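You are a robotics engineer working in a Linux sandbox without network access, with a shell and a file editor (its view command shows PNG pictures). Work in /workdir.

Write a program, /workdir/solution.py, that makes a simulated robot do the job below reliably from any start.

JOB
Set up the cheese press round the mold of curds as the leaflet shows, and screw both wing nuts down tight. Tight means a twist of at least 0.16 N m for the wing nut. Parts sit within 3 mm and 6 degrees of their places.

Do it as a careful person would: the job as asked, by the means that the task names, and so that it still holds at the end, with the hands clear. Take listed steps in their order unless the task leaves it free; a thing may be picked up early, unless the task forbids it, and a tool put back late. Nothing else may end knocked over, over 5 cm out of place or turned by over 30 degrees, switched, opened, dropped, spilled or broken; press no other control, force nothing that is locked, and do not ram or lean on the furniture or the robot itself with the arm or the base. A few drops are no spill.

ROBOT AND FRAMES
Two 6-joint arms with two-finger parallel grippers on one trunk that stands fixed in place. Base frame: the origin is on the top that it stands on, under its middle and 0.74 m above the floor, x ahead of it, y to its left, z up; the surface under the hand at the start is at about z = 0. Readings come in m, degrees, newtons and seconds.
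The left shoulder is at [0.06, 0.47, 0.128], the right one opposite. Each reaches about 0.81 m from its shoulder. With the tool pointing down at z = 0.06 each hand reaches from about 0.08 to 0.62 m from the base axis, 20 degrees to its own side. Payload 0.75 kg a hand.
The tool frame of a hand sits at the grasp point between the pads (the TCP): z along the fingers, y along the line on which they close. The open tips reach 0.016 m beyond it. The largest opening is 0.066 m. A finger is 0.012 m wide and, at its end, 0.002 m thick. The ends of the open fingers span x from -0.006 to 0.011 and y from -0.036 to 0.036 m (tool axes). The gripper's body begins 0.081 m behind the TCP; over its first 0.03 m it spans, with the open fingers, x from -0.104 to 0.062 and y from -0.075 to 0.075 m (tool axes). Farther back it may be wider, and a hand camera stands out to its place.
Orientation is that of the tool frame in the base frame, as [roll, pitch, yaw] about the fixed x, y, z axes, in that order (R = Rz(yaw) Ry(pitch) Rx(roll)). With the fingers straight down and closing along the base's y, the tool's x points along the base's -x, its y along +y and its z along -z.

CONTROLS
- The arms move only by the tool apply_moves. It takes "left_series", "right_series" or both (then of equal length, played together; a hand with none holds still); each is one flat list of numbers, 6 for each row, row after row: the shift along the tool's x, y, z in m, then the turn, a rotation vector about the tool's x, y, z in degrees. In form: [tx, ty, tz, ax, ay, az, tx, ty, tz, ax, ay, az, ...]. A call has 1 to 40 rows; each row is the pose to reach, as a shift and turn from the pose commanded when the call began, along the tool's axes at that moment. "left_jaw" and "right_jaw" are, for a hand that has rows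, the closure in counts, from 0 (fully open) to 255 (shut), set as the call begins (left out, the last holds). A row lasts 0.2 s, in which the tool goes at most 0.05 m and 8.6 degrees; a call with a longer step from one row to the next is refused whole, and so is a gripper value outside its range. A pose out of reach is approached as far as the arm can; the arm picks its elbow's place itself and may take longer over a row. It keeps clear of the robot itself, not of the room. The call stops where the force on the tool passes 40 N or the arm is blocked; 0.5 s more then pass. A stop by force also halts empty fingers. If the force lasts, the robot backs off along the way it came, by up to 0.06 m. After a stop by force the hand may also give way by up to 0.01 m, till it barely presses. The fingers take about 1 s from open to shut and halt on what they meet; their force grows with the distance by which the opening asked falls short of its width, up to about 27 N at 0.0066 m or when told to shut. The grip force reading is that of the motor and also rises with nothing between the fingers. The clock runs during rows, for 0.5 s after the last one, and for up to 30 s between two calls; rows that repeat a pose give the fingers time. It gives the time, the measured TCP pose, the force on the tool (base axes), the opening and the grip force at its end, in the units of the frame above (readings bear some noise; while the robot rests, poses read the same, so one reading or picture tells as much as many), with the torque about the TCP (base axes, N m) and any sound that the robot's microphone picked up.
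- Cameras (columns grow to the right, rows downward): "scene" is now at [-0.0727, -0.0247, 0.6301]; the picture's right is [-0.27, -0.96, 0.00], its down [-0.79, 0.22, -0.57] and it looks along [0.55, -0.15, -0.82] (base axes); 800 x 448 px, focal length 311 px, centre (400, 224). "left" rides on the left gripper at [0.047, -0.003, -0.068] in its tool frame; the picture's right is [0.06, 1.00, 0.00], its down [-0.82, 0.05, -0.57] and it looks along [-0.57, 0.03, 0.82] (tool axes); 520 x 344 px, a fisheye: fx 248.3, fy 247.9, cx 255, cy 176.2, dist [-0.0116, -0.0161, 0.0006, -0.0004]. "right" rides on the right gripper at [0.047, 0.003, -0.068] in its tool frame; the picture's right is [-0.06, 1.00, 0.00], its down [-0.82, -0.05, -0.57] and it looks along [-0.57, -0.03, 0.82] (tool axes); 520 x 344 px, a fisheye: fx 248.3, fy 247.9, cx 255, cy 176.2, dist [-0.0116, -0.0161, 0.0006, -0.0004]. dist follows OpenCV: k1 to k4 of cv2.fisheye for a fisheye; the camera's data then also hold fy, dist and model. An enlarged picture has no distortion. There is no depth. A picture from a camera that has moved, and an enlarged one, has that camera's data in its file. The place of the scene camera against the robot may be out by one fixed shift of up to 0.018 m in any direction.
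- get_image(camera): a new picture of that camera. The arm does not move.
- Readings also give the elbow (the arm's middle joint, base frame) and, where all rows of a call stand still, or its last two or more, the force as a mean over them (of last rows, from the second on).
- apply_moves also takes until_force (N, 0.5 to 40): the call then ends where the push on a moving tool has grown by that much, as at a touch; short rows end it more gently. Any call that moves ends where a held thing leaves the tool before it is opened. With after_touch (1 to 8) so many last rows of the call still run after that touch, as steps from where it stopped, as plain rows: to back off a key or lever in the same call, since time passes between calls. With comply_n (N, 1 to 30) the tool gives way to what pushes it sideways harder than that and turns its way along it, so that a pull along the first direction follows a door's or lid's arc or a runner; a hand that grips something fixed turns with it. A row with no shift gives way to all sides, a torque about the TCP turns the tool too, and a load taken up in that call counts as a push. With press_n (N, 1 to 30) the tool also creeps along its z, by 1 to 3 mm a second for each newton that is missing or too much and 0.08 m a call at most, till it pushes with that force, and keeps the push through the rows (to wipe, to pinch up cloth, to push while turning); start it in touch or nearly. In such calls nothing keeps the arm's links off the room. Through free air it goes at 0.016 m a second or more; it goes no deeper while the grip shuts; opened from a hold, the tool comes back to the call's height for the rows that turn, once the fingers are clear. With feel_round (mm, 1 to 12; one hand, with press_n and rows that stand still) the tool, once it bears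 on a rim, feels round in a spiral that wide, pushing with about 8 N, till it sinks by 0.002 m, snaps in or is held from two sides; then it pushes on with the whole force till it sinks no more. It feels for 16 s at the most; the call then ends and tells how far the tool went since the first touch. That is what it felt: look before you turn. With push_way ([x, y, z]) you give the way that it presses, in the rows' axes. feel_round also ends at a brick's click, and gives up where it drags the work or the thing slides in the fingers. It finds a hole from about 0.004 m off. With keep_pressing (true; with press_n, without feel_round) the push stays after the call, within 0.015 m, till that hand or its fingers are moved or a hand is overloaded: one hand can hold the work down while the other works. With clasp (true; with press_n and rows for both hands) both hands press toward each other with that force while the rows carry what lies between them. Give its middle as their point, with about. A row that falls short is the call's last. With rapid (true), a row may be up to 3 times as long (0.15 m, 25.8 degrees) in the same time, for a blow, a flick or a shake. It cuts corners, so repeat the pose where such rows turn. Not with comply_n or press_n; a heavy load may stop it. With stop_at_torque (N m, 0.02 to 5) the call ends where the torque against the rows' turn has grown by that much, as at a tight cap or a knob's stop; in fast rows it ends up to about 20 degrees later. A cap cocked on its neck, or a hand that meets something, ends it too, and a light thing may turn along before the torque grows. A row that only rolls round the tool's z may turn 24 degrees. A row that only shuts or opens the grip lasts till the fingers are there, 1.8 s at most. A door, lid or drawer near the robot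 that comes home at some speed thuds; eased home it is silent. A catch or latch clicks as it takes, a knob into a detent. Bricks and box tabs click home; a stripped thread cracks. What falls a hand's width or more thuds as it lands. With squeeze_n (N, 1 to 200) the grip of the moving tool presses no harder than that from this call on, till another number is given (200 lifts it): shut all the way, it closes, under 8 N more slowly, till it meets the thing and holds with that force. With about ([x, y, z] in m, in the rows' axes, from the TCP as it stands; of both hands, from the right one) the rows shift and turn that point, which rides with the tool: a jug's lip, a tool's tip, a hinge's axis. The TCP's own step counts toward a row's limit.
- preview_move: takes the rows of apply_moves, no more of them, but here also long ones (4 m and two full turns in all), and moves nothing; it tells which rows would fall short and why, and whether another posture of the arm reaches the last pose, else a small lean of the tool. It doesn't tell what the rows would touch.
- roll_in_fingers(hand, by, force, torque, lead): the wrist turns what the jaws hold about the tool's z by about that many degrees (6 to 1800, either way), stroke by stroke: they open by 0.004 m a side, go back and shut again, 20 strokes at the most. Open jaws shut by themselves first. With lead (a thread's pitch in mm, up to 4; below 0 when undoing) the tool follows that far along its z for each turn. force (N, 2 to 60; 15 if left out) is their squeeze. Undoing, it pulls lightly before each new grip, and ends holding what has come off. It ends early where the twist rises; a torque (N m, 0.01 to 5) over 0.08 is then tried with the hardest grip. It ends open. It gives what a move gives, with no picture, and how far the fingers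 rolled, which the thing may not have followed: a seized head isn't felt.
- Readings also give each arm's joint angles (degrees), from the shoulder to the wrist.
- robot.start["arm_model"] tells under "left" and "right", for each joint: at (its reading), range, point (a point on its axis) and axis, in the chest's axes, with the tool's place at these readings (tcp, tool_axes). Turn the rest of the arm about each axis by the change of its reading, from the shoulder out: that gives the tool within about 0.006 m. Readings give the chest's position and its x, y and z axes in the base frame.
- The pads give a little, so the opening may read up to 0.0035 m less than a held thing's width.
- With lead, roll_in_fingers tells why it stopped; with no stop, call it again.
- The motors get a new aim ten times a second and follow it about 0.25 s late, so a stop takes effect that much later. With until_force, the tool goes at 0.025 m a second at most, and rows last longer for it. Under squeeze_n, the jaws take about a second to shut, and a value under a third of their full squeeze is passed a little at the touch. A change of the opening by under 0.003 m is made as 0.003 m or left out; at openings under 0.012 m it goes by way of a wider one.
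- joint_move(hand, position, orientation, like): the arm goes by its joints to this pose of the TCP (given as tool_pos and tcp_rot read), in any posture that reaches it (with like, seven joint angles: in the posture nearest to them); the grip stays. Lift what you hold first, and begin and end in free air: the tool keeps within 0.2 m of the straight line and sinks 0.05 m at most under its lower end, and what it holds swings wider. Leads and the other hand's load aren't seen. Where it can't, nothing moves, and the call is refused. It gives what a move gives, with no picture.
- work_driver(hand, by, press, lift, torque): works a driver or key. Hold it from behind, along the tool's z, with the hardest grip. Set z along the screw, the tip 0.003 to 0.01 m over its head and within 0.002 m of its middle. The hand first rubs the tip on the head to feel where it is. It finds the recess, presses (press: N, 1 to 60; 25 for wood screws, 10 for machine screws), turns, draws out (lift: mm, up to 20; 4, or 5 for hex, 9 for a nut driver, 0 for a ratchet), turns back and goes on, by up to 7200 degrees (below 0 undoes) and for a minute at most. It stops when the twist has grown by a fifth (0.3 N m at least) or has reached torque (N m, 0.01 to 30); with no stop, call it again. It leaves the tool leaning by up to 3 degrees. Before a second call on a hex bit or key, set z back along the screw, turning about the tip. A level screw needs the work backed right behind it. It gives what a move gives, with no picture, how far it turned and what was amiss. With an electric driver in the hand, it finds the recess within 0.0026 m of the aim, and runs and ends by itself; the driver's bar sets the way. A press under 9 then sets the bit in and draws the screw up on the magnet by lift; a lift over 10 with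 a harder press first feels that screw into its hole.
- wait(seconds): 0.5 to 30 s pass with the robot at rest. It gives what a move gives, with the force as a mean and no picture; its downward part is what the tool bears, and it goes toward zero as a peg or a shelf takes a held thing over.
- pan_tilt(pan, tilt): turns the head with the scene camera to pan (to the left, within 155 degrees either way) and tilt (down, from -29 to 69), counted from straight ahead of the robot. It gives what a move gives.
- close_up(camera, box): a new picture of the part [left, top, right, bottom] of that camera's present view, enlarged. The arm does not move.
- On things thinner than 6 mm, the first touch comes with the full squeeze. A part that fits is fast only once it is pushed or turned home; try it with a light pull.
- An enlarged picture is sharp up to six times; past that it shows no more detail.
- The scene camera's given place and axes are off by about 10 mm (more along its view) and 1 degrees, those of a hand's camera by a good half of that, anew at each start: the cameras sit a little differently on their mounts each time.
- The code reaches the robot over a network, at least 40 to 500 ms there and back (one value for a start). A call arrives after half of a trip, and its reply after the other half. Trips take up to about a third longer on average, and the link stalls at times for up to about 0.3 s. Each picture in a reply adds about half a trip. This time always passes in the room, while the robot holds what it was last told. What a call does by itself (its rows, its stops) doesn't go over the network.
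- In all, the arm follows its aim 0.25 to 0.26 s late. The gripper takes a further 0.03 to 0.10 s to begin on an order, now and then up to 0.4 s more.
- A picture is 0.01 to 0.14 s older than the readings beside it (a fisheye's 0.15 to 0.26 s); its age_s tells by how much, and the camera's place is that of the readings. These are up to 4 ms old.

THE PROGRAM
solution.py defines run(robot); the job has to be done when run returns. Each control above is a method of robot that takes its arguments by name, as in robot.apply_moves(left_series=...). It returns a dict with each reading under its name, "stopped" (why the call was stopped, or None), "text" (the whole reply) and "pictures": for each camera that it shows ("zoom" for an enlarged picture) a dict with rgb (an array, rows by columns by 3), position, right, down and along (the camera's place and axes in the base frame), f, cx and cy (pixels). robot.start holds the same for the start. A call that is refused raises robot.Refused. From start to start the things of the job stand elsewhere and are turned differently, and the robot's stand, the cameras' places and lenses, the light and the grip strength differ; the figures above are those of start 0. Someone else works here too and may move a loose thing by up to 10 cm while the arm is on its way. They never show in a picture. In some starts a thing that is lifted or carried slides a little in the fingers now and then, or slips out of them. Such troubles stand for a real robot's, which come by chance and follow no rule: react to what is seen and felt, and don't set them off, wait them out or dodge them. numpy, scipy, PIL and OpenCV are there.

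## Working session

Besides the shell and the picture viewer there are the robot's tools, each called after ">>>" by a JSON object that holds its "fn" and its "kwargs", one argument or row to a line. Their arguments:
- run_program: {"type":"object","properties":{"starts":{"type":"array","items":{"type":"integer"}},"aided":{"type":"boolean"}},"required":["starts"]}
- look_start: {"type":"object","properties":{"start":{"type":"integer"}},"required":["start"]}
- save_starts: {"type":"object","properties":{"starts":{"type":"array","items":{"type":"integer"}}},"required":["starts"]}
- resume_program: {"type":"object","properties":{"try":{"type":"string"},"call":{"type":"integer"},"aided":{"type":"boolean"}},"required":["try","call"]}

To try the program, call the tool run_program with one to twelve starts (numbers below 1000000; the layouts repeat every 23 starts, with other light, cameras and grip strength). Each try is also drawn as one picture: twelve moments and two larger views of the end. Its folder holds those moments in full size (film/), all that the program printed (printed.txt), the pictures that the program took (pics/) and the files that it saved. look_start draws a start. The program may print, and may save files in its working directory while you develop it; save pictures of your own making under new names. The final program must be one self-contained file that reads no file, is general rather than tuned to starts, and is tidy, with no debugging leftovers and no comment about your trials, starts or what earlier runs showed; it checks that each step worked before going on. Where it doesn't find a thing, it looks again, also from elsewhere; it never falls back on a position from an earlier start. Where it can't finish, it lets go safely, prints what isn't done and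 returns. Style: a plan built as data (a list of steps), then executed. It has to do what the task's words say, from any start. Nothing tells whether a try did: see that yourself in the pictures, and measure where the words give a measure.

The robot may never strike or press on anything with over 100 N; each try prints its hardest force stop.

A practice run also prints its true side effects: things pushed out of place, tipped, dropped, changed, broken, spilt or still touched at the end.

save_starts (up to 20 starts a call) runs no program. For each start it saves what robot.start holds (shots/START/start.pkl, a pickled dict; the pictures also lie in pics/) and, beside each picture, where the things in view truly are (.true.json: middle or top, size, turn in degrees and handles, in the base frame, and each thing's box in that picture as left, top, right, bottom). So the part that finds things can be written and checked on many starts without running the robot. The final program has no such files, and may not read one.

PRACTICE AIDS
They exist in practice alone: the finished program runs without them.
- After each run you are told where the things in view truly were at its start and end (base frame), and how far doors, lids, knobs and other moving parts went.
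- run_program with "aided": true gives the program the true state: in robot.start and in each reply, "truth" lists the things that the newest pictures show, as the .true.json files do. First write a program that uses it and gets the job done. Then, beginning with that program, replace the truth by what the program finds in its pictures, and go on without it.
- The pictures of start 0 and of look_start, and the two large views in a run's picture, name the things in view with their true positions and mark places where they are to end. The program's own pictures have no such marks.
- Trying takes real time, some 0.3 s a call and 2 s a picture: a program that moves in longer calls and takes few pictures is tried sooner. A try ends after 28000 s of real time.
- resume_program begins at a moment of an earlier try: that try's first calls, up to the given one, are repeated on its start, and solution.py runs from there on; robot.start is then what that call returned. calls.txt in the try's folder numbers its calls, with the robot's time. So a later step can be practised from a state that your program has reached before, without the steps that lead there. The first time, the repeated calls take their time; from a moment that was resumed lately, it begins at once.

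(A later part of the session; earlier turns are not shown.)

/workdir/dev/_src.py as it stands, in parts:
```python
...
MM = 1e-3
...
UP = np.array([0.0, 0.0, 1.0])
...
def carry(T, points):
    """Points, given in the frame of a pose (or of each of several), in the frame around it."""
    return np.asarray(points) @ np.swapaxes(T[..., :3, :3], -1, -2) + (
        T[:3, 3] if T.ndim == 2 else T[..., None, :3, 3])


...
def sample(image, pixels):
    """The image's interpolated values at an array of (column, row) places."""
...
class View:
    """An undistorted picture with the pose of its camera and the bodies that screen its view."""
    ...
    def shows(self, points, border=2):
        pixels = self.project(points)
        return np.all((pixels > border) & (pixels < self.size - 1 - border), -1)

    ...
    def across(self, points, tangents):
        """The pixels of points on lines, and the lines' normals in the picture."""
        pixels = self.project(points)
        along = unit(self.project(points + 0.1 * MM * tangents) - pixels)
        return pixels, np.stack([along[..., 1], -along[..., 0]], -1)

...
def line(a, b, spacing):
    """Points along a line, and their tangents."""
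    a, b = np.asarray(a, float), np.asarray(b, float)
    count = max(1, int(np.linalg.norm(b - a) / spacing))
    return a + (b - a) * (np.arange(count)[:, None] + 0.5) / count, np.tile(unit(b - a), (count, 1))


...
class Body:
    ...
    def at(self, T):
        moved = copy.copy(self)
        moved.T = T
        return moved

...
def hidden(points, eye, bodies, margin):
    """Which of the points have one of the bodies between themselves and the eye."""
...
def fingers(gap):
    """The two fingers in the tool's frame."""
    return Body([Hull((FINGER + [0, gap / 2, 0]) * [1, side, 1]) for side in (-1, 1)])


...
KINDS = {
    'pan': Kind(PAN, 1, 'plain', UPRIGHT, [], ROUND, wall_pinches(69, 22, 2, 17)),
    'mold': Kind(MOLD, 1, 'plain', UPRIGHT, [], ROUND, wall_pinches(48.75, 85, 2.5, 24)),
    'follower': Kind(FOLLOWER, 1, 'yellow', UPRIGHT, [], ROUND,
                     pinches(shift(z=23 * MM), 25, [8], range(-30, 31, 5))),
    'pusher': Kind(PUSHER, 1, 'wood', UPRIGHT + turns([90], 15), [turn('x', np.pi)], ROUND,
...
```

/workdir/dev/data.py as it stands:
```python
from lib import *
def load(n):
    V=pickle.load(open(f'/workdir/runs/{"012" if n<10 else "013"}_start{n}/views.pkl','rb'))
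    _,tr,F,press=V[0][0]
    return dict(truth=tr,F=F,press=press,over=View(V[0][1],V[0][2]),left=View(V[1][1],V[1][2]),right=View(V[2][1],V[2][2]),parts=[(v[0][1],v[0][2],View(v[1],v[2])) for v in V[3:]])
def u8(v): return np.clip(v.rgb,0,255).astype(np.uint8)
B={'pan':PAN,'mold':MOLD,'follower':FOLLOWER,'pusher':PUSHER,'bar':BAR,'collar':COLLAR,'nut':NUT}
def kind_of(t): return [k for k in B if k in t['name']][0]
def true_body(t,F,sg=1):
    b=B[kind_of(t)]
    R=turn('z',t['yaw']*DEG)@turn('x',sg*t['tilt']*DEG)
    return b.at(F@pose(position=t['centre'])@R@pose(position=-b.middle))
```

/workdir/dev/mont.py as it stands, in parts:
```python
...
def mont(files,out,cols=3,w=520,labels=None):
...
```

```bash
cd /workdir/dev; cat >> data.py <<'E'
def unpk(p):
    k,T,half=p
    if k in KINDS: return KINDS[k].shape.at(T)
    if k!='fingers': return globals()[k].at(T)
    return fingers(max(2*(half[1]-.03),0)).at(T)
def unview(v):
    p,T,sc=v; p=dict(p); p['rgb']=cv2.imdecode(p['jpg'],1); return View(p,T,[unpk(s) for s in sc])
def records(run): return pickle.load(open(f'/workdir/runs/{run}/views.pkl','rb'))
def truth_near(r,name,centre):
    c=[t for t in r['truth'] or [] if name in t['name']]
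    return min(c,key=lambda t:np.linalg.norm(carry(r['F'],t['centre'])-centre)) if c else None
E
cat > t23.py <<'E'
from data import *
V=pickle.load(open('../runs/011_start11/views.pkl','rb'))
items=[]
for v in V:
    t,c=v[0][1:]
    if 'pan' in t['name']: print(t,c); items.append((View(v[1],v[2],[fingers(v[3][1]).at(v[3][0])]),c))
for r in records('015_start4'):
    if r['body'][0]=='pan' and not r.get('held'):
        t=truth_near(r,'pan',r['body'][1][:3,3]); print(t['centre'])
        items+=[(unview(v),carry(r['F'],t['centre'])) for v in r['views']]
rs=np.arange(46,74,.25); zs=np.arange(-2,26,.25); M=[]
ang=np.linspace(0,2*np.pi,120,endpoint=False); sp=np.stack([np.cos(ang),np.sin(ang),0*ang],-1)
ims=[]
for v,c in items:
    o=c-[0,0,.011]; P=o+rs[None,:,None,None]*MM*sp+zs[:,None,None,None]*MM*UP
    px,n=v.across(P,np.cross(UP,sp)); L=np.log(v.rgb+25); g=np.linalg.norm(sample(L,px+.7*n)-sample(L,px-.7*n),axis=-1)
    ok=v.shows(P)&~hidden(o+.06*sp+.01*UP,v.eye,v.screens,.004)
    M.append((np.minimum(g,.15)*ok).sum(-1)/np.maximum(ok.sum(-1),1))
for m in M+[np.mean(M,0)]:
    im=cv2.applyColorMap(((m-m.min())/np.ptp(m)*255).astype(np.uint8)[::-1],cv2.COLORMAP_INFERNO)[...,::-1]; im=cv2.resize(im,None,fx=4,fy=4,interpolation=0).copy()
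    for r in range(50,74,5): cv2.line(im,((r-46)*16,0),((r-46)*16,448),(90,90,90))
    for z in range(0,26,5): cv2.line(im,(0,444-(z+2)*16),(448,444-(z+2)*16),(90,90,90))
    ims.append(im)
mont(ims,'../pics/m.png',4,448)
E
python3 t23.py | tail -5
```

```text
{'name': 'drip pan', 'centre': [0.227, 0.39, 0.021], 'size': [0.14, 0.14, 0.022], 'yaw': -124.0, 'tilt': 0, 'foot_top_z': [0.01, 0.032]} [0.23 0.4  0.02]
[0.183, 0.321, 0.021]
[0.183, 0.321, 0.021]
[0.183, 0.321, 0.021]
[0.305, -0.002, 0.044]
```

View /workdir/pics/m.png

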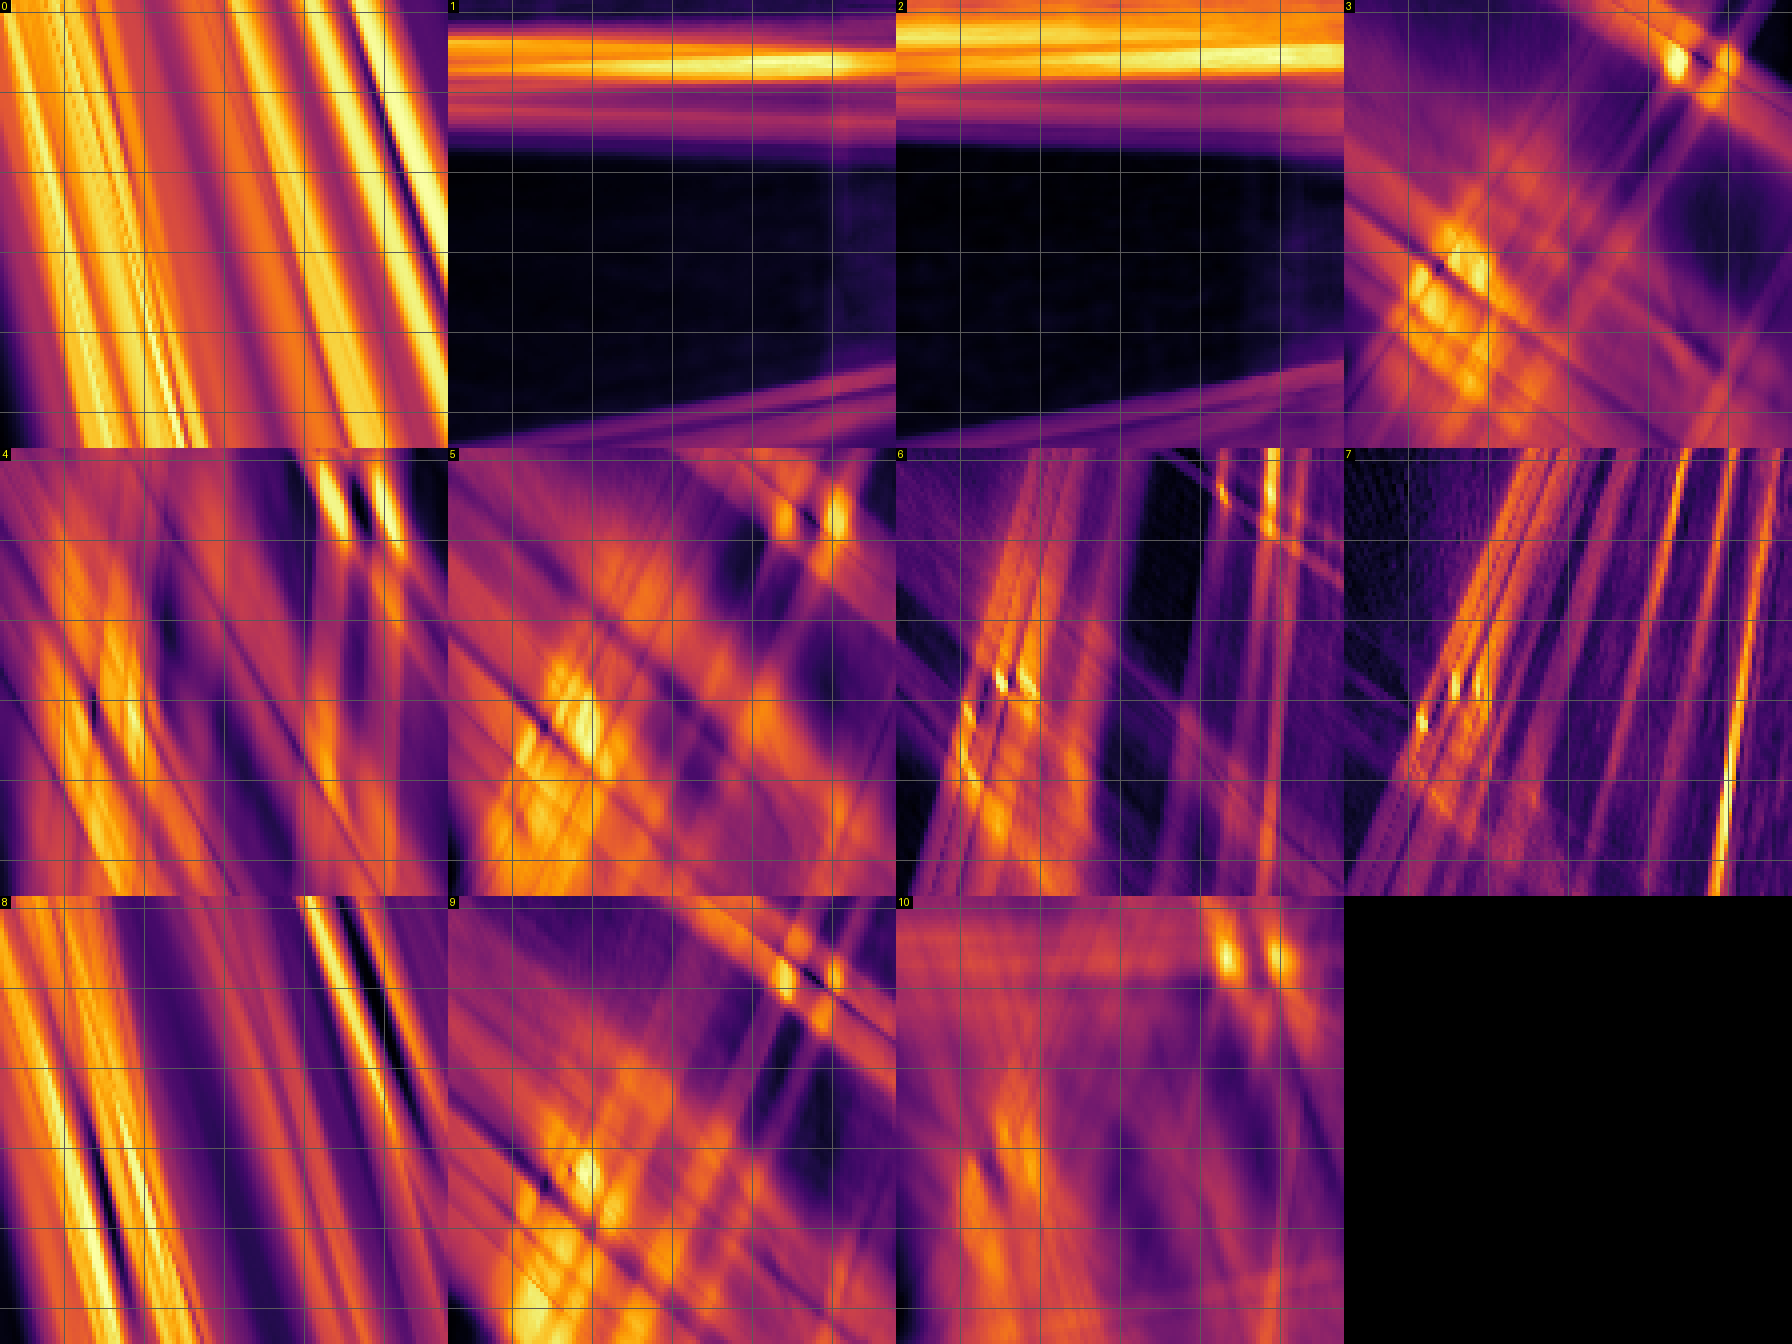

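```bash
cd /workdir; wc -l src/*.py dev/*.py; ls runs | tail -5; cat src/a_math.py src/b_view.py src/c_shape.py src/c_things.py src/c_zkinds.py
```

```text
    93 src/a_math.py
   101 src/b_view.py
   150 src/c_shape.py
    44 src/c_things.py
    46 src/c_zkinds.py
   119 src/d_arm.py
   124 src/e_motion.py
    63 src/f_fit.py
    87 src/f_search.py
    98 src/g_calibrate.py
   158 src/h_bench.py
   142 src/i_handle.py
    89 src/k_plan.py
  1314 dev/_src.py
    12 dev/aid.py
     9 dev/build.py
    23 dev/data.py
    22 dev/e1.py
    14 dev/e2.py
    22 dev/e3.py
     7 dev/e4.py
    16 dev/e5.py
     4 dev/e6.py
    56 dev/explib.py
    77 dev/geo.py
    30 dev/lib.py
    18 dev/mont.py
    31 dev/rec.py
    17 dev/servo.py
    21 dev/servo2.py
    33 dev/servo3.py
    27 dev/servo4.py
    12 dev/t10.py
    17 dev/t11.py
     4 dev/t12.py
    19 dev/t13.py
     9 dev/t14.py
    31 dev/t15.py
    27 dev/t16.py
    15 dev/t17.py
    10 dev/t18.py
    10 dev/t19.py
     8 dev/t20.py
    30 dev/t21.py
    13 dev/t22.py
    24 dev/t23.py
    61 dev/t3.py
    52 dev/t4.py
    79 dev/t5.py
    11 dev/t6.py
     6 dev/t7.py
    64 dev/t8.py
    38 dev/t9.py
    75 dev/trace.py
  3682 total
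014_start16
014_start19
014_start2
014_start3
015_start4
"""Sets up the cheese press as its leaflet shows and screws both wing nuts tight.

The joint readings are some degrees off, so the arms and the cameras are first calibrated on the
press itself. Each part is then found in the pictures, stood upright if it lies, measured in the
fingers, lowered onto its place and checked there. Lengths are in metres, angles in radians, and a
pose is a 4 x 4 matrix in the base frame.
"""
import collections
import copy
import itertools

import cv2
import numpy as np
from scipy.optimize import least_squares
from scipy.sparse.csgraph import dijkstra
from scipy.spatial import ConvexHull
from scipy.spatial.transform import Rotation

MM = 1e-3
DEG = np.pi / 180
UNITS = np.array([MM] * 3 + [DEG] * 3)
UP = np.array([0.0, 0.0, 1.0])


class Setback(Exception):
    """An attempt did not work; the step may be tried again."""


# ---------------------------------------------------------------- poses

def unit(v):
    v = np.asarray(v, float)
    return v / (np.linalg.norm(v, axis=-1, keepdims=True) + 1e-12)


def pose(rotation=np.eye(3), position=(0, 0, 0)):
    rotation, position = np.asarray(rotation, float), np.asarray(position, float)
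    T = np.zeros(np.broadcast_shapes(rotation.shape[:-2], position.shape[:-1]) + (4, 4))
    T[..., :3, :3], T[..., :3, 3], T[..., 3, 3] = rotation, position, 1
    return T


def shift(x=0.0, y=0.0, z=0.0):
    return pose(position=np.stack(np.broadcast_arrays(x, y, z), -1))


def turn(axis, angle):
    """The pose turned about 'x', 'y' or 'z'; the angle may be an array."""
    i, j = {'x': (1, 2), 'y': (2, 0), 'z': (0, 1)}[axis]
    T = np.tile(np.eye(4), np.shape(angle) + (1, 1))
    T[..., i, i] = T[..., j, j] = np.cos(angle)
    T[..., j, i], T[..., i, j] = np.sin(angle), -np.sin(angle)
    return T


def inverse(T):
    return np.linalg.inv(T)


def carry(T, points):
    """Points, given in the frame of a pose (or of each of several), in the frame around it."""
    return np.asarray(points) @ np.swapaxes(T[..., :3, :3], -1, -2) + (
        T[:3, 3] if T.ndim == 2 else T[..., None, :3, 3])


def nudged(T, step):
    """The pose shifted by step[:3] and turned about its own origin by step[3:]."""
    return pose(cv2.Rodrigues(np.array(step[3:], float))[0] @ T[:3, :3], T[:3, 3] + step[:3])


def difference(T, origin):
    """The step that nudges origin to T."""
    spin = Rotation.from_matrix(T[..., :3, :3] @ origin[:3, :3].T).as_rotvec()
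    return np.concatenate([T[..., :3, 3] - origin[:3, 3], spin], -1)


def facing(position, z, x):
    """The pose whose z axis is z and whose x axis is as near to x as it can be."""
    z = unit(z)
    y = unit(np.cross(z, x))
    return pose(np.stack([np.cross(y, z), y, z], -1), position)


def heading(T):
    return np.arctan2(T[1, 0], T[0, 0])


def tilt(T):
    return np.arccos(np.clip(T[2, 2], -1, 1))


def wrapped(angle, period=2 * np.pi):
    return (angle + period / 2) % period - period / 2


# ---------------------------------------------------------------- pictures

def sample(image, pixels):
    """The image's interpolated values at an array of (column, row) places."""
    flat = pixels.reshape(-1, 2).astype(np.float32)
    padded = np.concatenate([flat, np.zeros((1024 - len(flat) % 1024, 2), np.float32)])
    values = cv2.remap(image, padded.reshape(-1, 1024, 2), None, cv2.INTER_LINEAR,
                       borderMode=cv2.BORDER_REPLICATE)
    return values.reshape((-1,) + image.shape[2:])[:len(flat)].reshape(pixels.shape[:-1] + image.shape[2:])


def blurred(image, sigma):
    return cv2.GaussianBlur(image, (0, 0), sigma)


def peak(before, at, after):
    """Where the parabola through three neighbouring values has its top."""
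    return np.clip(0.5 * (before - after) / np.minimum(before - 2 * at + after, -1e-9), -1, 1)


def camera_pose(picture):
    axes = np.array([picture['right'], picture['down'], picture['along']], float).T
    return pose(Rotation.from_matrix(axes).as_matrix(), picture['position'])


def framed(pixels, low, high, least):
    """A box round the pixels, of some least size, within the corners low and high."""
    pixels = np.clip(pixels, low, high)
    half = np.maximum(np.ptp(pixels, axis=0), least) / 2
    middle = np.clip((pixels.min(0) + pixels.max(0)) / 2, low + half, high - half)
    return np.round([*(middle - half), *(middle + half)]).astype(int).tolist()


class View:
    """An undistorted picture with the pose of its camera and the bodies that screen its view."""

    def __init__(self, picture, T, screens=()):
        self.T, self.screens = T, screens
        self.f = float(picture['f'])
        self.centre = np.array([picture['cx'], picture['cy']], float) - 0.5
        self.rgb = blurred(np.asarray(picture['rgb'], np.float32), 0.7)
        self.size = np.array(self.rgb.shape[1::-1])

    @property
    def eye(self):
        return self.T[:3, 3]

    def project(self, points, T=None):
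        T = self.T if T is None else T
        local = (points - T[:3, 3]) @ T[:3, :3]
        return local[..., :2] / np.maximum(local[..., 2:], 1e-3) * self.f + self.centre

    def rays(self, pixels, T=None):
        T = self.T if T is None else T
        flat = (pixels - self.centre) / self.f
        return np.concatenate([flat, np.ones_like(flat[..., :1])], -1) @ T[:3, :3].T

    def on_level(self, pixels, z, T=None):
        """Where the pixels' rays meet the level z."""
        T = self.T if T is None else T
        rays = self.rays(pixels, T)
        return T[:3, 3] + rays * (z - T[2, 3]) / np.minimum(rays[..., 2:], -1e-3)

    def shows(self, points, border=2):
        pixels = self.project(points)
        return np.all((pixels > border) & (pixels < self.size - 1 - border), -1)

    def scale(self, point):
        """Pixels to the metre at a point."""
        return self.f / max((point - self.eye) @ self.T[:3, 2], 1e-3)

    def from_above(self, T, xs, ys):
        """The picture spread out on the x-y plane of a pose, x along its rows."""
        grid = np.stack(np.broadcast_arrays(xs[:, None], ys, 0.0), -1)
        points = carry(T, grid)
        return sample(self.rgb, self.project(points)) * self.shows(points)[..., None]

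    def across(self, points, tangents):
        """The pixels of points on lines, and the lines' normals in the picture."""
        pixels = self.project(points)
        along = unit(self.project(points + 0.1 * MM * tangents) - pixels)
        return pixels, np.stack([along[..., 1], -along[..., 0]], -1)

    def edges(self, points, tangents, reach):
        """The best edge within reach (pixels) of each point: its pixel, its normal and its contrast."""
        pixels, normals = self.across(points, tangents)
        steps = np.arange(-np.ceil(reach) - 1.5, np.ceil(reach) + 1.6, 0.5)
        sideways = normals[:, None, None, ::-1] * [1, -1] * np.arange(-2, 3)[:, None]
        strips = pixels[:, None, None] + normals[:, None, None] * steps[:, None, None] + sideways
        shades = sample(self.rgb, strips)
        slopes = (shades[:, 2:] - shades[:, :-2]) / (shades.mean((1, 2, 3), keepdims=True) + 30)
        steps = steps[1:-1]
        contrast = np.linalg.norm(slopes.mean(2), axis=-1) - 0.5 * np.linalg.norm(slopes.std(2), axis=-1)
        crest = np.zeros_like(contrast, bool)
        crest[:, 1:-1] = (contrast[:, 1:-1] >= contrast[:, :-2]) & (contrast[:, 1:-1] > contrast[:, 2:])
        merit = crest * np.sqrt(np.maximum(contrast, 0)) * np.exp(-0.7 * (steps / reach) ** 2)
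        i, k = np.arange(len(points)), np.clip(merit.argmax(1), 1, len(steps) - 2)
        offsets = steps[k] + 0.5 * peak(contrast[i, k - 1], contrast[i, k], contrast[i, k + 1])
        return pixels + normals * offsets[:, None], normals, contrast[i, k] * crest[i, k]


# ---------------------------------------------------------------- shapes

def outside(a, b):
    """The signed distance from a solid, given those from two square-meeting bounds of it."""
    return np.hypot(np.maximum(a, 0), np.maximum(b, 0)) + np.minimum(np.maximum(a, b), 0)


def line(a, b, spacing):
    """Points along a line, and their tangents."""
    a, b = np.asarray(a, float), np.asarray(b, float)
    count = max(1, int(np.linalg.norm(b - a) / spacing))
    return a + (b - a) * (np.arange(count)[:, None] + 0.5) / count, np.tile(unit(b - a), (count, 1))


def joined(pieces):
    return tuple(np.concatenate(column) for column in zip(*pieces))


class Tube:
    """An upright cylinder, with a bore if inner is not zero."""

    def __init__(self, inner, outer, bottom, top, at=(0, 0)):
        self.inner, self.outer, self.bottom, self.top = inner, outer, bottom, top
        self.at = np.array([*at, 0.0])

    def distance(self, points):
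        radius = np.hypot(points[..., 0] - self.at[0], points[..., 1] - self.at[1])
        sideways = np.maximum(radius - self.outer, self.inner - radius if self.inner else -np.inf)
        return outside(sideways, np.maximum(self.bottom - points[..., 2], points[..., 2] - self.top))

    def circle(self, radius, z, spacing):
        angles = np.linspace(0, 2 * np.pi, max(12, int(2 * np.pi * radius / spacing)), endpoint=False)
        spokes = np.stack([np.cos(angles), np.sin(angles), 0 * angles], -1)
        return self.at + radius * spokes + z * UP, np.cross(UP, spokes)

    def outline(self, eye, spacing):
        pieces = [self.circle(radius, z, spacing)
                  for radius in (self.inner, self.outer) if radius for z in (self.bottom, self.top)]
        toward = (eye - self.at) * [1, 1, 0]
        cosine = self.outer / max(np.linalg.norm(toward), 1e-9)
        for side in (-1, 1) if cosine < 1 else ():
            spoke = cosine * unit(toward) + side * np.sqrt(1 - cosine ** 2) * np.cross(UP, unit(toward))
            foot = self.at + self.outer * spoke
            pieces.append(line(foot + self.bottom * UP, foot + self.top * UP, spacing))
        return joined(pieces)

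    def skin(self, spacing):
        levels = np.linspace(self.bottom, self.top, 2 + int((self.top - self.bottom) / spacing))
        return np.concatenate([self.circle(self.outer, z, spacing)[0] for z in levels])


class Hull:
    """The convex solid round some corners, grown by a radius that rounds its edges."""

    def __init__(self, corners, rounding=0.0):
        hull = ConvexHull(corners)
        self.rounding, self.planes = rounding, np.unique(hull.equations.round(7), axis=0)
        self.edges = [(hull.points[np.delete(hull.simplices[i], k)], hull.equations[[i, j], :3])
                      for i, others in enumerate(hull.neighbors) for k, j in enumerate(others)
                      if i < j and hull.equations[i, :3] @ hull.equations[j, :3] < 0.98]

    def distance(self, points):
        heights = points @ self.planes[:, :3].T + self.planes[:, 3]
        if self.rounding:
            return np.linalg.norm(np.maximum(heights, 0), axis=-1) + np.minimum(heights.max(-1), 0) - self.rounding
        return heights.max(-1)

    def outline(self, eye, spacing):
        pieces = []
        for ends, normals in self.edges:
            fronts = normals @ (eye - ends[0]) > 0
            if fronts[0] != fronts[1] or (fronts[0] and not self.rounding):
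                aside = unit(np.cross(ends[1] - ends[0], eye - ends[0]))
                pieces.append(line(*(ends + self.rounding * aside * np.sign(aside @ normals.sum(0))), spacing))
        return joined(pieces)

    def skin(self, spacing):
        grown = [ends + self.rounding * normals.sum(0) for ends, normals in self.edges]
        return np.concatenate([line(*ends, spacing)[0] for ends in grown] + [np.unique(np.vstack(grown), axis=0)])


def corners(xs, ys, zs):
    return list(itertools.product(xs, ys, zs))


def block(length, width, bottom, top, rounding=0.0):
    xs, ys = np.outer([length / 2 - rounding, width / 2 - rounding], [-1, 1])
    return Hull(corners(xs, ys, (bottom + rounding, top - rounding)), rounding)


class Body:
    """Solids at a pose. Marks are solids that add edges but no bulk, such as holes."""

    def __init__(self, solids, marks=()):
        self.solids, self.marks, self.T = solids, marks, np.eye(4)
        self.rims = [solid.skin(0.01) for solid in solids]
        skin = np.concatenate(self.rims)
        self.middle, self.half = (skin.max(0) + skin.min(0)) / 2, np.ptp(skin, axis=0) / 2

    def at(self, T):
        moved = copy.copy(self)
        moved.T = T
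        return moved

    @property
    def centre(self):
        return carry(self.T, self.middle)

    def distance(self, points, exact_within=0.05):
        local = (points - self.T[:3, 3]) @ self.T[:3, :3]
        distance = (np.abs(local - self.middle) - self.half).max(-1)
        near = distance < exact_within
        if near.any():
            distance[near] = np.min([solid.distance(local[near]) for solid in self.solids], 0)
        return distance

    def skin(self, spacing):
        return carry(self.T, np.concatenate([solid.skin(spacing) for solid in self.solids]))

    def outline(self, eye, spacing, others=()):
        """Points and tangents of the edges that can be seen from the eye."""
        local_eye = carry(inverse(self.T), eye)
        points, tangents = joined([s.outline(local_eye, spacing) for s in (*self.solids, *self.marks)])
        points, tangents = carry(self.T, points), tangents @ self.T[:3, :3].T
        seen = ~hidden(points, eye, [self], -0.15 * MM)
        seen[seen] = ~hidden(points[seen], eye, others, 0.0)
        return points[seen], tangents[seen]


def hidden(points, eye, bodies, margin):
    """Which of the points have one of the bodies between themselves and the eye."""
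    rays, length = unit(eye - points), np.linalg.norm(eye - points, axis=-1)
    gone, blocked = np.full(len(points), 0.4 * MM), np.zeros(len(points), bool)
    active = np.arange(len(points) if len(bodies) else 0)
    for step in range(40):
        if not len(active):
            break
        ahead = points[active] + rays[active] * gone[active, None]
        room = np.min([body.distance(ahead, 5 * MM) for body in bodies], 0)
        blocked[active] = room < margin
        gone[active] += np.maximum(room, 0.6 * MM + 0.03 * MM * step)
        active = active[~blocked[active] & (gone[active] < length[active])]
    return blocked


def surroundings(body, margin):
    """The corners of a box round a body."""
    return carry(body.T, body.middle + np.array(corners(*[(-1, 1)] * 3)) * (body.half + margin))


# ---------------------------------------------------------------- the press, the room and the gripper

SLAB = np.array([0.16, 0.25, 0.033])
ROD_SIDE, ROD_TOP = 0.1, 0.191
PRESS = Body([block(SLAB[0], SLAB[1], 0.003, SLAB[2], 0.003)]
             + [Tube(0, radius, bottom, top, (0, y)) for y in (-ROD_SIDE, ROD_SIDE)
                for radius, bottom, top in ((0.0039, SLAB[2], ROD_TOP - 2 * MM), (0.003, ROD_TOP - 2 * MM, ROD_TOP))])
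LEAFLET = Body([Hull(corners((0.24, 0.42), (-0.3, 0.3), [0]) + corners((0.39, 0.42), (-0.3, 0.3), [0.27]))])
BOARD_TOP = 0.01
BOARD = Body([block(0.33, 0.28, 0, BOARD_TOP, 0.002)])
PEGS = Body([Tube(0, 0.004, BOARD_TOP, 0.018, (-0.115, y)) for y in (0.03, 0.09)])
TABLE = Body([block(3, 3, -0.1, 0)])
STAND = Body([Tube(0, 0.045, 0, 0.7)] + [Tube(0, 0.1, 0, 0.06, (0.06, y)) for y in (-0.47, 0.47)])

OPENING, TIP = 0.066, 0.016
FINGER = np.array(corners((-0.006, 0.007), (0, 0.002), [TIP]) + corners((-0.012, 0.036), (0.002, 0.03), [-0.062]))
PALM = np.array([[x, y, -0.1, 0.022] for x in (-0.012, 0.016) for y in np.linspace(-0.056, 0.056, 5)]
                + [[0.05, 0, -0.078, 0.02], [-0.088, 0, -0.113, 0.029], [-0.055, 0, -0.125, 0.03],
                   [0, 0, -0.145, 0.045], [0, 0, -0.2, 0.05]])


def fingers(gap):
    """The two fingers in the tool's frame."""
    return Body([Hull((FINGER + [0, gap / 2, 0]) * [1, side, 1]) for side in (-1, 1)])


# ---------------------------------------------------------------- the parts, each with its origin under its middle

def millimetres(*sizes):
    return np.array(sizes) * MM


WING = millimetres((7.5, 2.4), (20, 8.4), (21, 10.5), (20.7, 19.5), (19.2, 22.2), (16, 22.8), (13.4, 21.2), (7.8, 12.2))
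PAN = Body([Tube(*millimetres(68, 70, 0, 22)), Tube(*millimetres(0, 69, 0, 2)), Tube(*millimetres(51.5, 55, 1, 7))])
MOLD = Body([Tube(*millimetres(47.5, 50, 1, 85)), Tube(*millimetres(0, 47.5, 0, 50))])
FOLLOWER = Body([Tube(*millimetres(0, 46, 1.5, 10)), Tube(*millimetres(0, 12.5, 10, 31.5))])
PUSHER = Body([Tube(*millimetres(13.5, 21, 0, 23)), Tube(*millimetres(0, 21, 23, 49.5))])
BAR = Body([block(*millimetres(240, 36, 0, 20))],
           [Tube(*millimetres(0, 5, 20, 20), (x, 0)) for x in (-ROD_SIDE, ROD_SIDE)])
COLLAR = Body([Tube(*millimetres(4.5, 11, 0.3, 13.7))])
NUT = Body([Tube(*millimetres(4.3, 9, 0.2, 12.8))]
           + [Hull([(side * x, y, z) for x, z in WING for y in millimetres(-1.8, 1.8)]) for side in (-1, 1)])


def turns(tilts, yaw_step, spins=(0,), yaw_range=360):
    """Turns of a part: spun about its axis, tilted, then turned about the upright; in degrees."""
    return [turn('z', yaw * DEG) @ turn('x', tilted * DEG) @ turn('z', spin * DEG)
            for tilted in tilts for yaw in range(0, yaw_range, yaw_step) for spin in spins]


def pinches(place, width, depths, leans, slacks=(14,)):
    """Grips about a pose on a part, closing along its y and leaning about it; in mm and degrees.

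    The depth is how far the finger tips reach beyond that pose, the slack how much wider they open.
    """
    return [Grip(place @ turn('y', np.pi + lean * DEG) @ shift(z=depth * MM - TIP), width * MM,
                 (width + slack) * MM, (depths[0] - depth) / 10 + (slacks[0] - slack) / 10)
            for depth in depths for lean in leans for slack in slacks]


def wall_pinches(radius, top, width, depth):
    return [grip for side in (-1, 1)
            for grip in pinches(shift(*millimetres(0, side * radius, top - depth + 7)), width, [7], range(-20, 21, 5))]


Grip = collections.namedtuple('Grip', 'T width opening cost')
Kind = collections.namedtuple('Kind', 'shape count tint usual odd symmetries grips')
UPRIGHT, ROUND, TWO_WAYS = [np.eye(4)], turns([0], 10), turns([0], 180)
ANY_LEAN = np.arange(-180, 180, 7.5)
KINDS = {
    'pan': Kind(PAN, 1, 'plain', UPRIGHT, [], ROUND, wall_pinches(69, 22, 2, 17)),
    'mold': Kind(MOLD, 1, 'plain', UPRIGHT, [], ROUND, wall_pinches(48.75, 85, 2.5, 24)),
    'follower': Kind(FOLLOWER, 1, 'yellow', UPRIGHT, [], ROUND,
                     pinches(shift(z=23 * MM), 25, [8], range(-30, 31, 5))),
    'pusher': Kind(PUSHER, 1, 'wood', UPRIGHT + turns([90], 15), [turn('x', np.pi)], ROUND,
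                   pinches(shift(z=32 * MM), 42, [12], ANY_LEAN, (16, 10))),
    'bar': Kind(BAR, 1, 'brown', turns([0], 4, yaw_range=180), [], TWO_WAYS,
                pinches(shift(z=10 * MM), 36, [6, 4], range(-25, 26, 5), (16, 10))),
    'collar': Kind(COLLAR, 2, 'black', UPRIGHT + turns([45], 30) + turns([90], 30, yaw_range=180), turns([25, 65], 30),
                   ROUND + [shift(z=14 * MM) @ T for T in turns([180], 10)],
                   pinches(shift(z=7 * MM), 22, [5, 3, 1], ANY_LEAN, (14, 8))),
    'nut': Kind(NUT, 2, 'yellow', turns([0], 20, yaw_range=180) + turns([90, 135], 20),
                turns([25, 65, 115, 160], 20) + turns([80, 105], 20, (-25, 25)), TWO_WAYS,
                pinches(shift(z=15 * MM) @ turn('z', np.pi / 2), 42, [7, 5, 3], ANY_LEAN, (14, 8))
                + [grip for side in (-1, 1) for grip in
                   pinches(shift(z=6.5 * MM) @ turn('x', side * np.pi / 2), 13, [6, 4], (-10, 0, 10), (10, 6))
                   + pinches(shift(z=6.5 * MM) @ turn('x', side * np.pi / 2), 13, [6, 4], (170, 180, 190), (10, 6))]),
}
```

```bash
cd /workdir; cat src/d_arm.py src/e_motion.py
```

```text
# ---------------------------------------------------------------- arms

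JOINTS = [0, 1, 3, 4, 5, 6]
TOOL_AXES = pose([[0, 0, 1], [0, 1, 0], [-1, 0, 0]])
ELBOW_CRANK = np.arctan2(0.06, 0.3)
DEAD_BAND = np.array([0.1, 0.3, 0.4, 0.22, 0.18, 0.1]) * DEG
DEAD_BAND_BY_REACH = np.array([0, 1.1, 0, 0, 0, 0]) * DEG


class Linkage:
    """The kinematics of an arm with a given shoulder, link lengths and errors of its joint readings."""

    def __init__(self, shoulder, links, offsets=np.zeros(6)):
        self.shoulder, self.links, self.offsets = shoulder, links, offsets

    def frames(self, q):
        """The frames at the elbow, at the wrist and at the tool."""
        a = np.moveaxis(q + self.offsets, -1, 0)
        upper, fore, hand = self.links
        elbow = (self.shoulder @ turn('z', a[0]) @ turn('y', a[1] + ELBOW_CRANK) @ shift(z=upper)
                 @ turn('y', a[2] - ELBOW_CRANK - np.pi / 2))
        wrist = elbow @ shift(fore) @ turn('x', a[3]) @ turn('y', a[4])
        return elbow, wrist, wrist @ turn('x', a[5]) @ shift(hand) @ TOOL_AXES

    def forward(self, q):
        return self.frames(q)[2]

    def solve(self, T):
        """The joint readings for tool poses, not a number where they are out of reach."""
        upper, fore, hand = self.links
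        T = inverse(self.shoulder) @ T
        x, y, z = np.moveaxis(T[..., :3, 3] - hand * T[..., :3, 2], -1, 0)
        waist, level = np.arctan2(y, x), np.hypot(x, y)
        cosine = (level ** 2 + z ** 2 - upper ** 2 - fore ** 2) / (2 * upper * fore)
        bend = np.arccos(np.where(np.abs(cosine) <= 1, cosine, np.nan))
        lean = np.arctan2(level, z) - np.arctan2(fore * np.sin(bend), upper + fore * np.cos(bend))
        rest = turn('y', np.pi / 2 - lean - bend) @ turn('z', -waist) @ T @ TOOL_AXES.T
        angles = [waist, lean - ELBOW_CRANK, bend + ELBOW_CRANK, np.arctan2(rest[..., 1, 0], -rest[..., 2, 0]),
                  np.arccos(np.clip(rest[..., 0, 0], -1, 1)), np.arctan2(rest[..., 0, 1], rest[..., 0, 2])]
        return wrapped(np.stack(angles, -1) - self.offsets)


class Arm(Linkage):
    """One arm as calibrated. Its linkage `given` is the one by which the robot reads and commands it."""

    def __init__(self, robot, side):
        self.robot, self.side, self.readings = robot, side, robot.start
        self.outward = 1 if side == 'left' else -1
        model = robot.start['arm_model'][side]
        shoulder, elbow, wrist = np.array(model['point'])[[1, 3, 5]]
        super().__init__(pose(position=shoulder + np.round(robot.start['chest position'], 3)),
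                         np.linalg.norm([elbow - shoulder, wrist - elbow, model['tcp'] - wrist], axis=1))
        self.given = Linkage(self.shoulder, self.links)
        self.limits = np.array(model['range'])[JOINTS] * DEG
        self.limits[[2, 4], 0] = 24 * DEG, 12 * DEG
        self.lens = robot.start['pictures'][side]
        self.mount = self.given_mount = inverse(self.T) @ camera_pose(self.lens)
        self.play = np.zeros(6)
        self.load = None

    def leeway(self, q):
        """How far joint angles are from the limits, a stretched elbow and a straight wrist."""
        return np.nan_to_num(np.minimum(q - self.limits[:, 0], self.limits[:, 1] - q).min(-1), nan=-1.0)

    @property
    def q(self):
        turned = Rotation.from_euler('xyz', self.readings[self.side + '_tcp_rot'], degrees=True)
        return self.given.solve(pose(turned.as_matrix(), self.readings[self.side + '_tool_pos']))

    @property
    def T(self):
        return self.forward(self.q)

    @property
    def gap(self):
        return self.readings[self.side + '_finger_gap']

    def look(self, points):
        """An enlarged picture from the hand's camera of the part of its view that holds the points."""
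        local = carry(inverse(self.T @ self.mount), points)
        angles = np.arctan2(np.linalg.norm(local[:, :2], axis=1, keepdims=True), local[:, 2:])
        pixels = self.lens['f'] * angles * unit(local[:, :2]) + [self.lens['cx'], self.lens['cy']]
        inset = np.array([60, 0])
        box = framed(pixels, inset, np.array(self.lens['rgb'].shape[1::-1]) - inset, 50)
        picture = self.robot.close_up(camera=self.side, box=box)['pictures']['zoom']
        return View(picture, self.T @ self.mount, [fingers(self.gap).at(self.T)] + self.carried())

    def carried(self):
        return [self.load.at(self.T @ self.load.T)] if self.load else []

    def set_gap(self, gap):
        self.send(self.q[None], gap)

    def dead_band(self, q):
        wrist = self.frames(q)[1][..., :2, 3]
        reach = np.linalg.norm(wrist - self.shoulder[:2, 3], axis=-1, keepdims=True)
        return DEAD_BAND + DEAD_BAND_BY_REACH * np.maximum(reach - 0.18, 0)

    def send(self, path, gap=None, **options):
        """One call that takes the joints along a path, leading each by its friction."""
        before, band = self.q, self.dead_band(self.q)
        plays, play, last = [], self.play, before
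        for q in path:
            moving = np.abs(q - last) > 0.06 * DEG
            play, last = np.where(moving, np.sign(q - last), play), np.where(moving, q, last)
            plays.append(play)
        aims = path + np.array(plays) * self.dead_band(path)
        steps = inverse(self.given.forward(before + self.play * band)) @ self.given.forward(aims)
        rows = difference(steps, np.eye(4)) / ([1] * 3 + [DEG] * 3)
        options[self.side + '_series'] = rows.ravel().tolist()
        if gap is not None:
            options[self.side + '_jaw'] = int(round(255 * (1 - np.clip(gap / OPENING, 0, 1))))
        self.readings = self.robot.apply_moves(**options)
        moved = self.q - before
        lag = np.clip((aims[-1] - self.q) / self.dead_band(self.q), -1, 1)
        self.play = np.where((np.abs(moved) > 0.25 * DEG) & (moved * play > 0), play, lag)
        return self.readings['stopped']


# ---------------------------------------------------------------- ways through the room

ROW_SHIFT, ROW_TURN = 0.035, 7 * DEG
JOINT_COST = np.array([1.0, 1.0, 1.0, 0.3, 0.4, 0.15])


def hand_balls(gap, load=None):
    """Balls (x, y, z, radius) that fill the gripper and its load, in the tool's frame."""
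    fine = fingers(gap).skin(3 * MM)
    points = [fingers(gap).skin(12 * MM), fine[fine[:, 2] > 6 * MM]] + ([load.skin(12 * MM)] if load else [])
    return np.concatenate([PALM, np.pad(np.concatenate(points), ((0, 0), (0, 1)))])


def clearance(arm, q, balls, obstacles):
    """How far the arm stays from the obstacles, for each row of joint angles."""
    elbow, wrist, tool = arm.frames(q)
    forearm = carry(elbow, np.linspace(0.06, 0.26, 6)[:, None] * [1, 0, 0])
    centres = np.concatenate([carry(tool, balls[:, :3]), forearm], -2)
    radii = np.concatenate([balls[:, 3], np.full(6, 0.04)])
    return np.min([(body.distance(centres, 0.08) - radii).min(-1) for body in obstacles], 0)


def joint_line(arm, a, b, step=ROW_SHIFT, turn_step=ROW_TURN):
    """Rows from joint angles a to b, none of which moves the tool by more than a step."""
    tools = arm.forward(np.linspace(a, b, 21))
    moves = difference(inverse(tools[:-1]) @ tools[1:], np.eye(4))
    rows = 20 * max(np.linalg.norm(moves[:, :3], axis=1).max() / step,
                    np.linalg.norm(moves[:, 3:], axis=1).max() / turn_step)
    return np.linspace(a, b, int(rows) + 2)[1:]


def detours(arm, ends):
    """Joint angles beside the line between two ends, drawn back and up, with the tool's lean kept."""
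    lifts = shift(*np.transpose(corners((0, -0.08, -0.15), [0], (0.02, 0.06, 0.11, 0.17))))
    steps = np.array([[waist * arm.outward, shoulder, elbow, 0, -shoulder - elbow, 0] for waist, shoulder, elbow
                      in corners((0, 18), (0, -7, -15, -28, -45), (-15, 0, 15, 35))]) * DEG
    vias = (np.linspace(*ends, 3)[:, None] + steps).reshape(-1, 6)
    vias[:, 4] = np.minimum(vias[:, 4], arm.limits[4, 1] - 4 * DEG)
    vias = np.concatenate([vias, arm.solve(lifts[:, None] @ arm.forward(ends)).reshape(-1, 6)])
    return vias[arm.leeway(vias) > 3 * DEG]


def route(arm, goal, balls, obstacles, margin, allowed=None):
    """The corners of the shortest way to joint angles that keeps a margin round the obstacles."""
    ends = np.array([arm.q, goal])
    vias = detours(arm, ends)
    if allowed:
        vias = vias[allowed(arm.forward(vias))]
    stops = np.concatenate([ends, vias[clearance(arm, vias, balls, obstacles) > margin + 5 * MM]])
    needed = np.minimum(clearance(arm, stops, balls, obstacles) - 2 * MM, margin)
    costs = np.linalg.norm((stops[:, None] - stops) * JOINT_COST, axis=-1) + 0.1
    clear = set()

    def blocked(i, j):
        q = joint_line(arm, stops[i], stops[j], 12 * MM, 6 * DEG)
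        if allowed and not allowed(arm.forward(q)).all():
            return True
        gone = np.arange(1, len(q) + 1)
        wanted = np.minimum(margin, np.minimum(needed[i] + 2 * MM * gone, needed[j] + 2 * MM * (len(q) - gone)))
        return any(np.any(clearance(arm, q[k::4], balls, obstacles) < wanted[k::4]) for k in (2, 0, 1, 3) if k < len(q))

    for _ in range(400):
        before = dijkstra(costs, indices=0, return_predecessors=True)[1]
        if before[1] < 0:
            break
        way = [1]
        while way[0]:
            way.insert(0, before[way[0]])
        for i, j in zip(way, way[1:]):
            if (i, j) not in clear and blocked(i, j):
                costs[i, j] = np.inf
                costs[[i, j]] *= 1.05
                break
            clear.add((i, j))
        else:
            return stops[way[1:]]
    raise Setback(f'the {arm.side} arm finds no free way')


def follow(arm, goal, step=ROW_SHIFT, **options):
    """Moves straight by the joints and comes to rest. Returns why it was stopped, if it was."""
    rows = np.concatenate([joint_line(arm, arm.q, goal, step), [goal]])
    for part in np.array_split(rows, 1 + len(rows) // 40):
        stopped = arm.send(part, **options)
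        if stopped:
            return stopped
    return None


def slide(arm, T, step=10 * MM, **options):
    """Takes the tool along a straight line to a pose near by. Returns the step that is still missing."""
    start = arm.T
    whole = difference(T, start)
    rows = 1 + int(max(np.linalg.norm(whole[:3]) / step, np.linalg.norm(whole[3:]) / (4 * DEG)))
    path = arm.solve(np.array([nudged(start, whole * share) for share in np.linspace(0, 1, rows + 1)[1:]]))
    if not np.isfinite(path).all() or np.abs(np.diff([arm.q, *path], axis=0)).max() > 45 * DEG:
        raise Setback(f'the {arm.side} arm cannot reach there')
    stopped = arm.send(path[[*range(rows), -1]], **options)
    if stopped:
        raise Setback(f'the {arm.side} arm was stopped: {stopped}')
    return difference(T, arm.T)


def align(arm, T, points, tolerance, tries=6):
    """Corrects the tool's pose till some points that ride with it are where that pose would have them."""
    for _ in range(tries):
        misses = (carry(T, points) - carry(arm.T, points)) * [1, 1, 0.6]
        if np.linalg.norm(misses, axis=-1).max() < tolerance:
            break
        slide(arm, T)


def viewpoints(arm, aim, distance, obstacles, margin, chance, size=1500):
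    """Joint angles, drawn by chance, from which the hand's camera looks down on a point."""
    draw = chance.uniform
    tools = (turn('z', draw(-np.pi, np.pi, size)) @ turn('y', np.pi + draw(0, 50 * DEG, size))
             @ turn('z', draw(-np.pi, np.pi, size)))
    sights = distance * draw(0.8, 1.2, (size, 1)) * unit(draw([-0.25, -0.6, 1], [0.25, -0.25, 1], (size, 3)))
    tools[:, :3, 3] = aim - np.einsum('nij,nj->ni', tools[:, :3, :3], carry(arm.mount, sights))
    q = arm.solve(tools)
    q = q[(arm.leeway(q) > 8 * DEG) & (unit((tools @ arm.mount)[:, :3, 3] - aim)[:, 2] > 0.7)]
    return q[clearance(arm, q, hand_balls(OPENING), obstacles) > margin]
```

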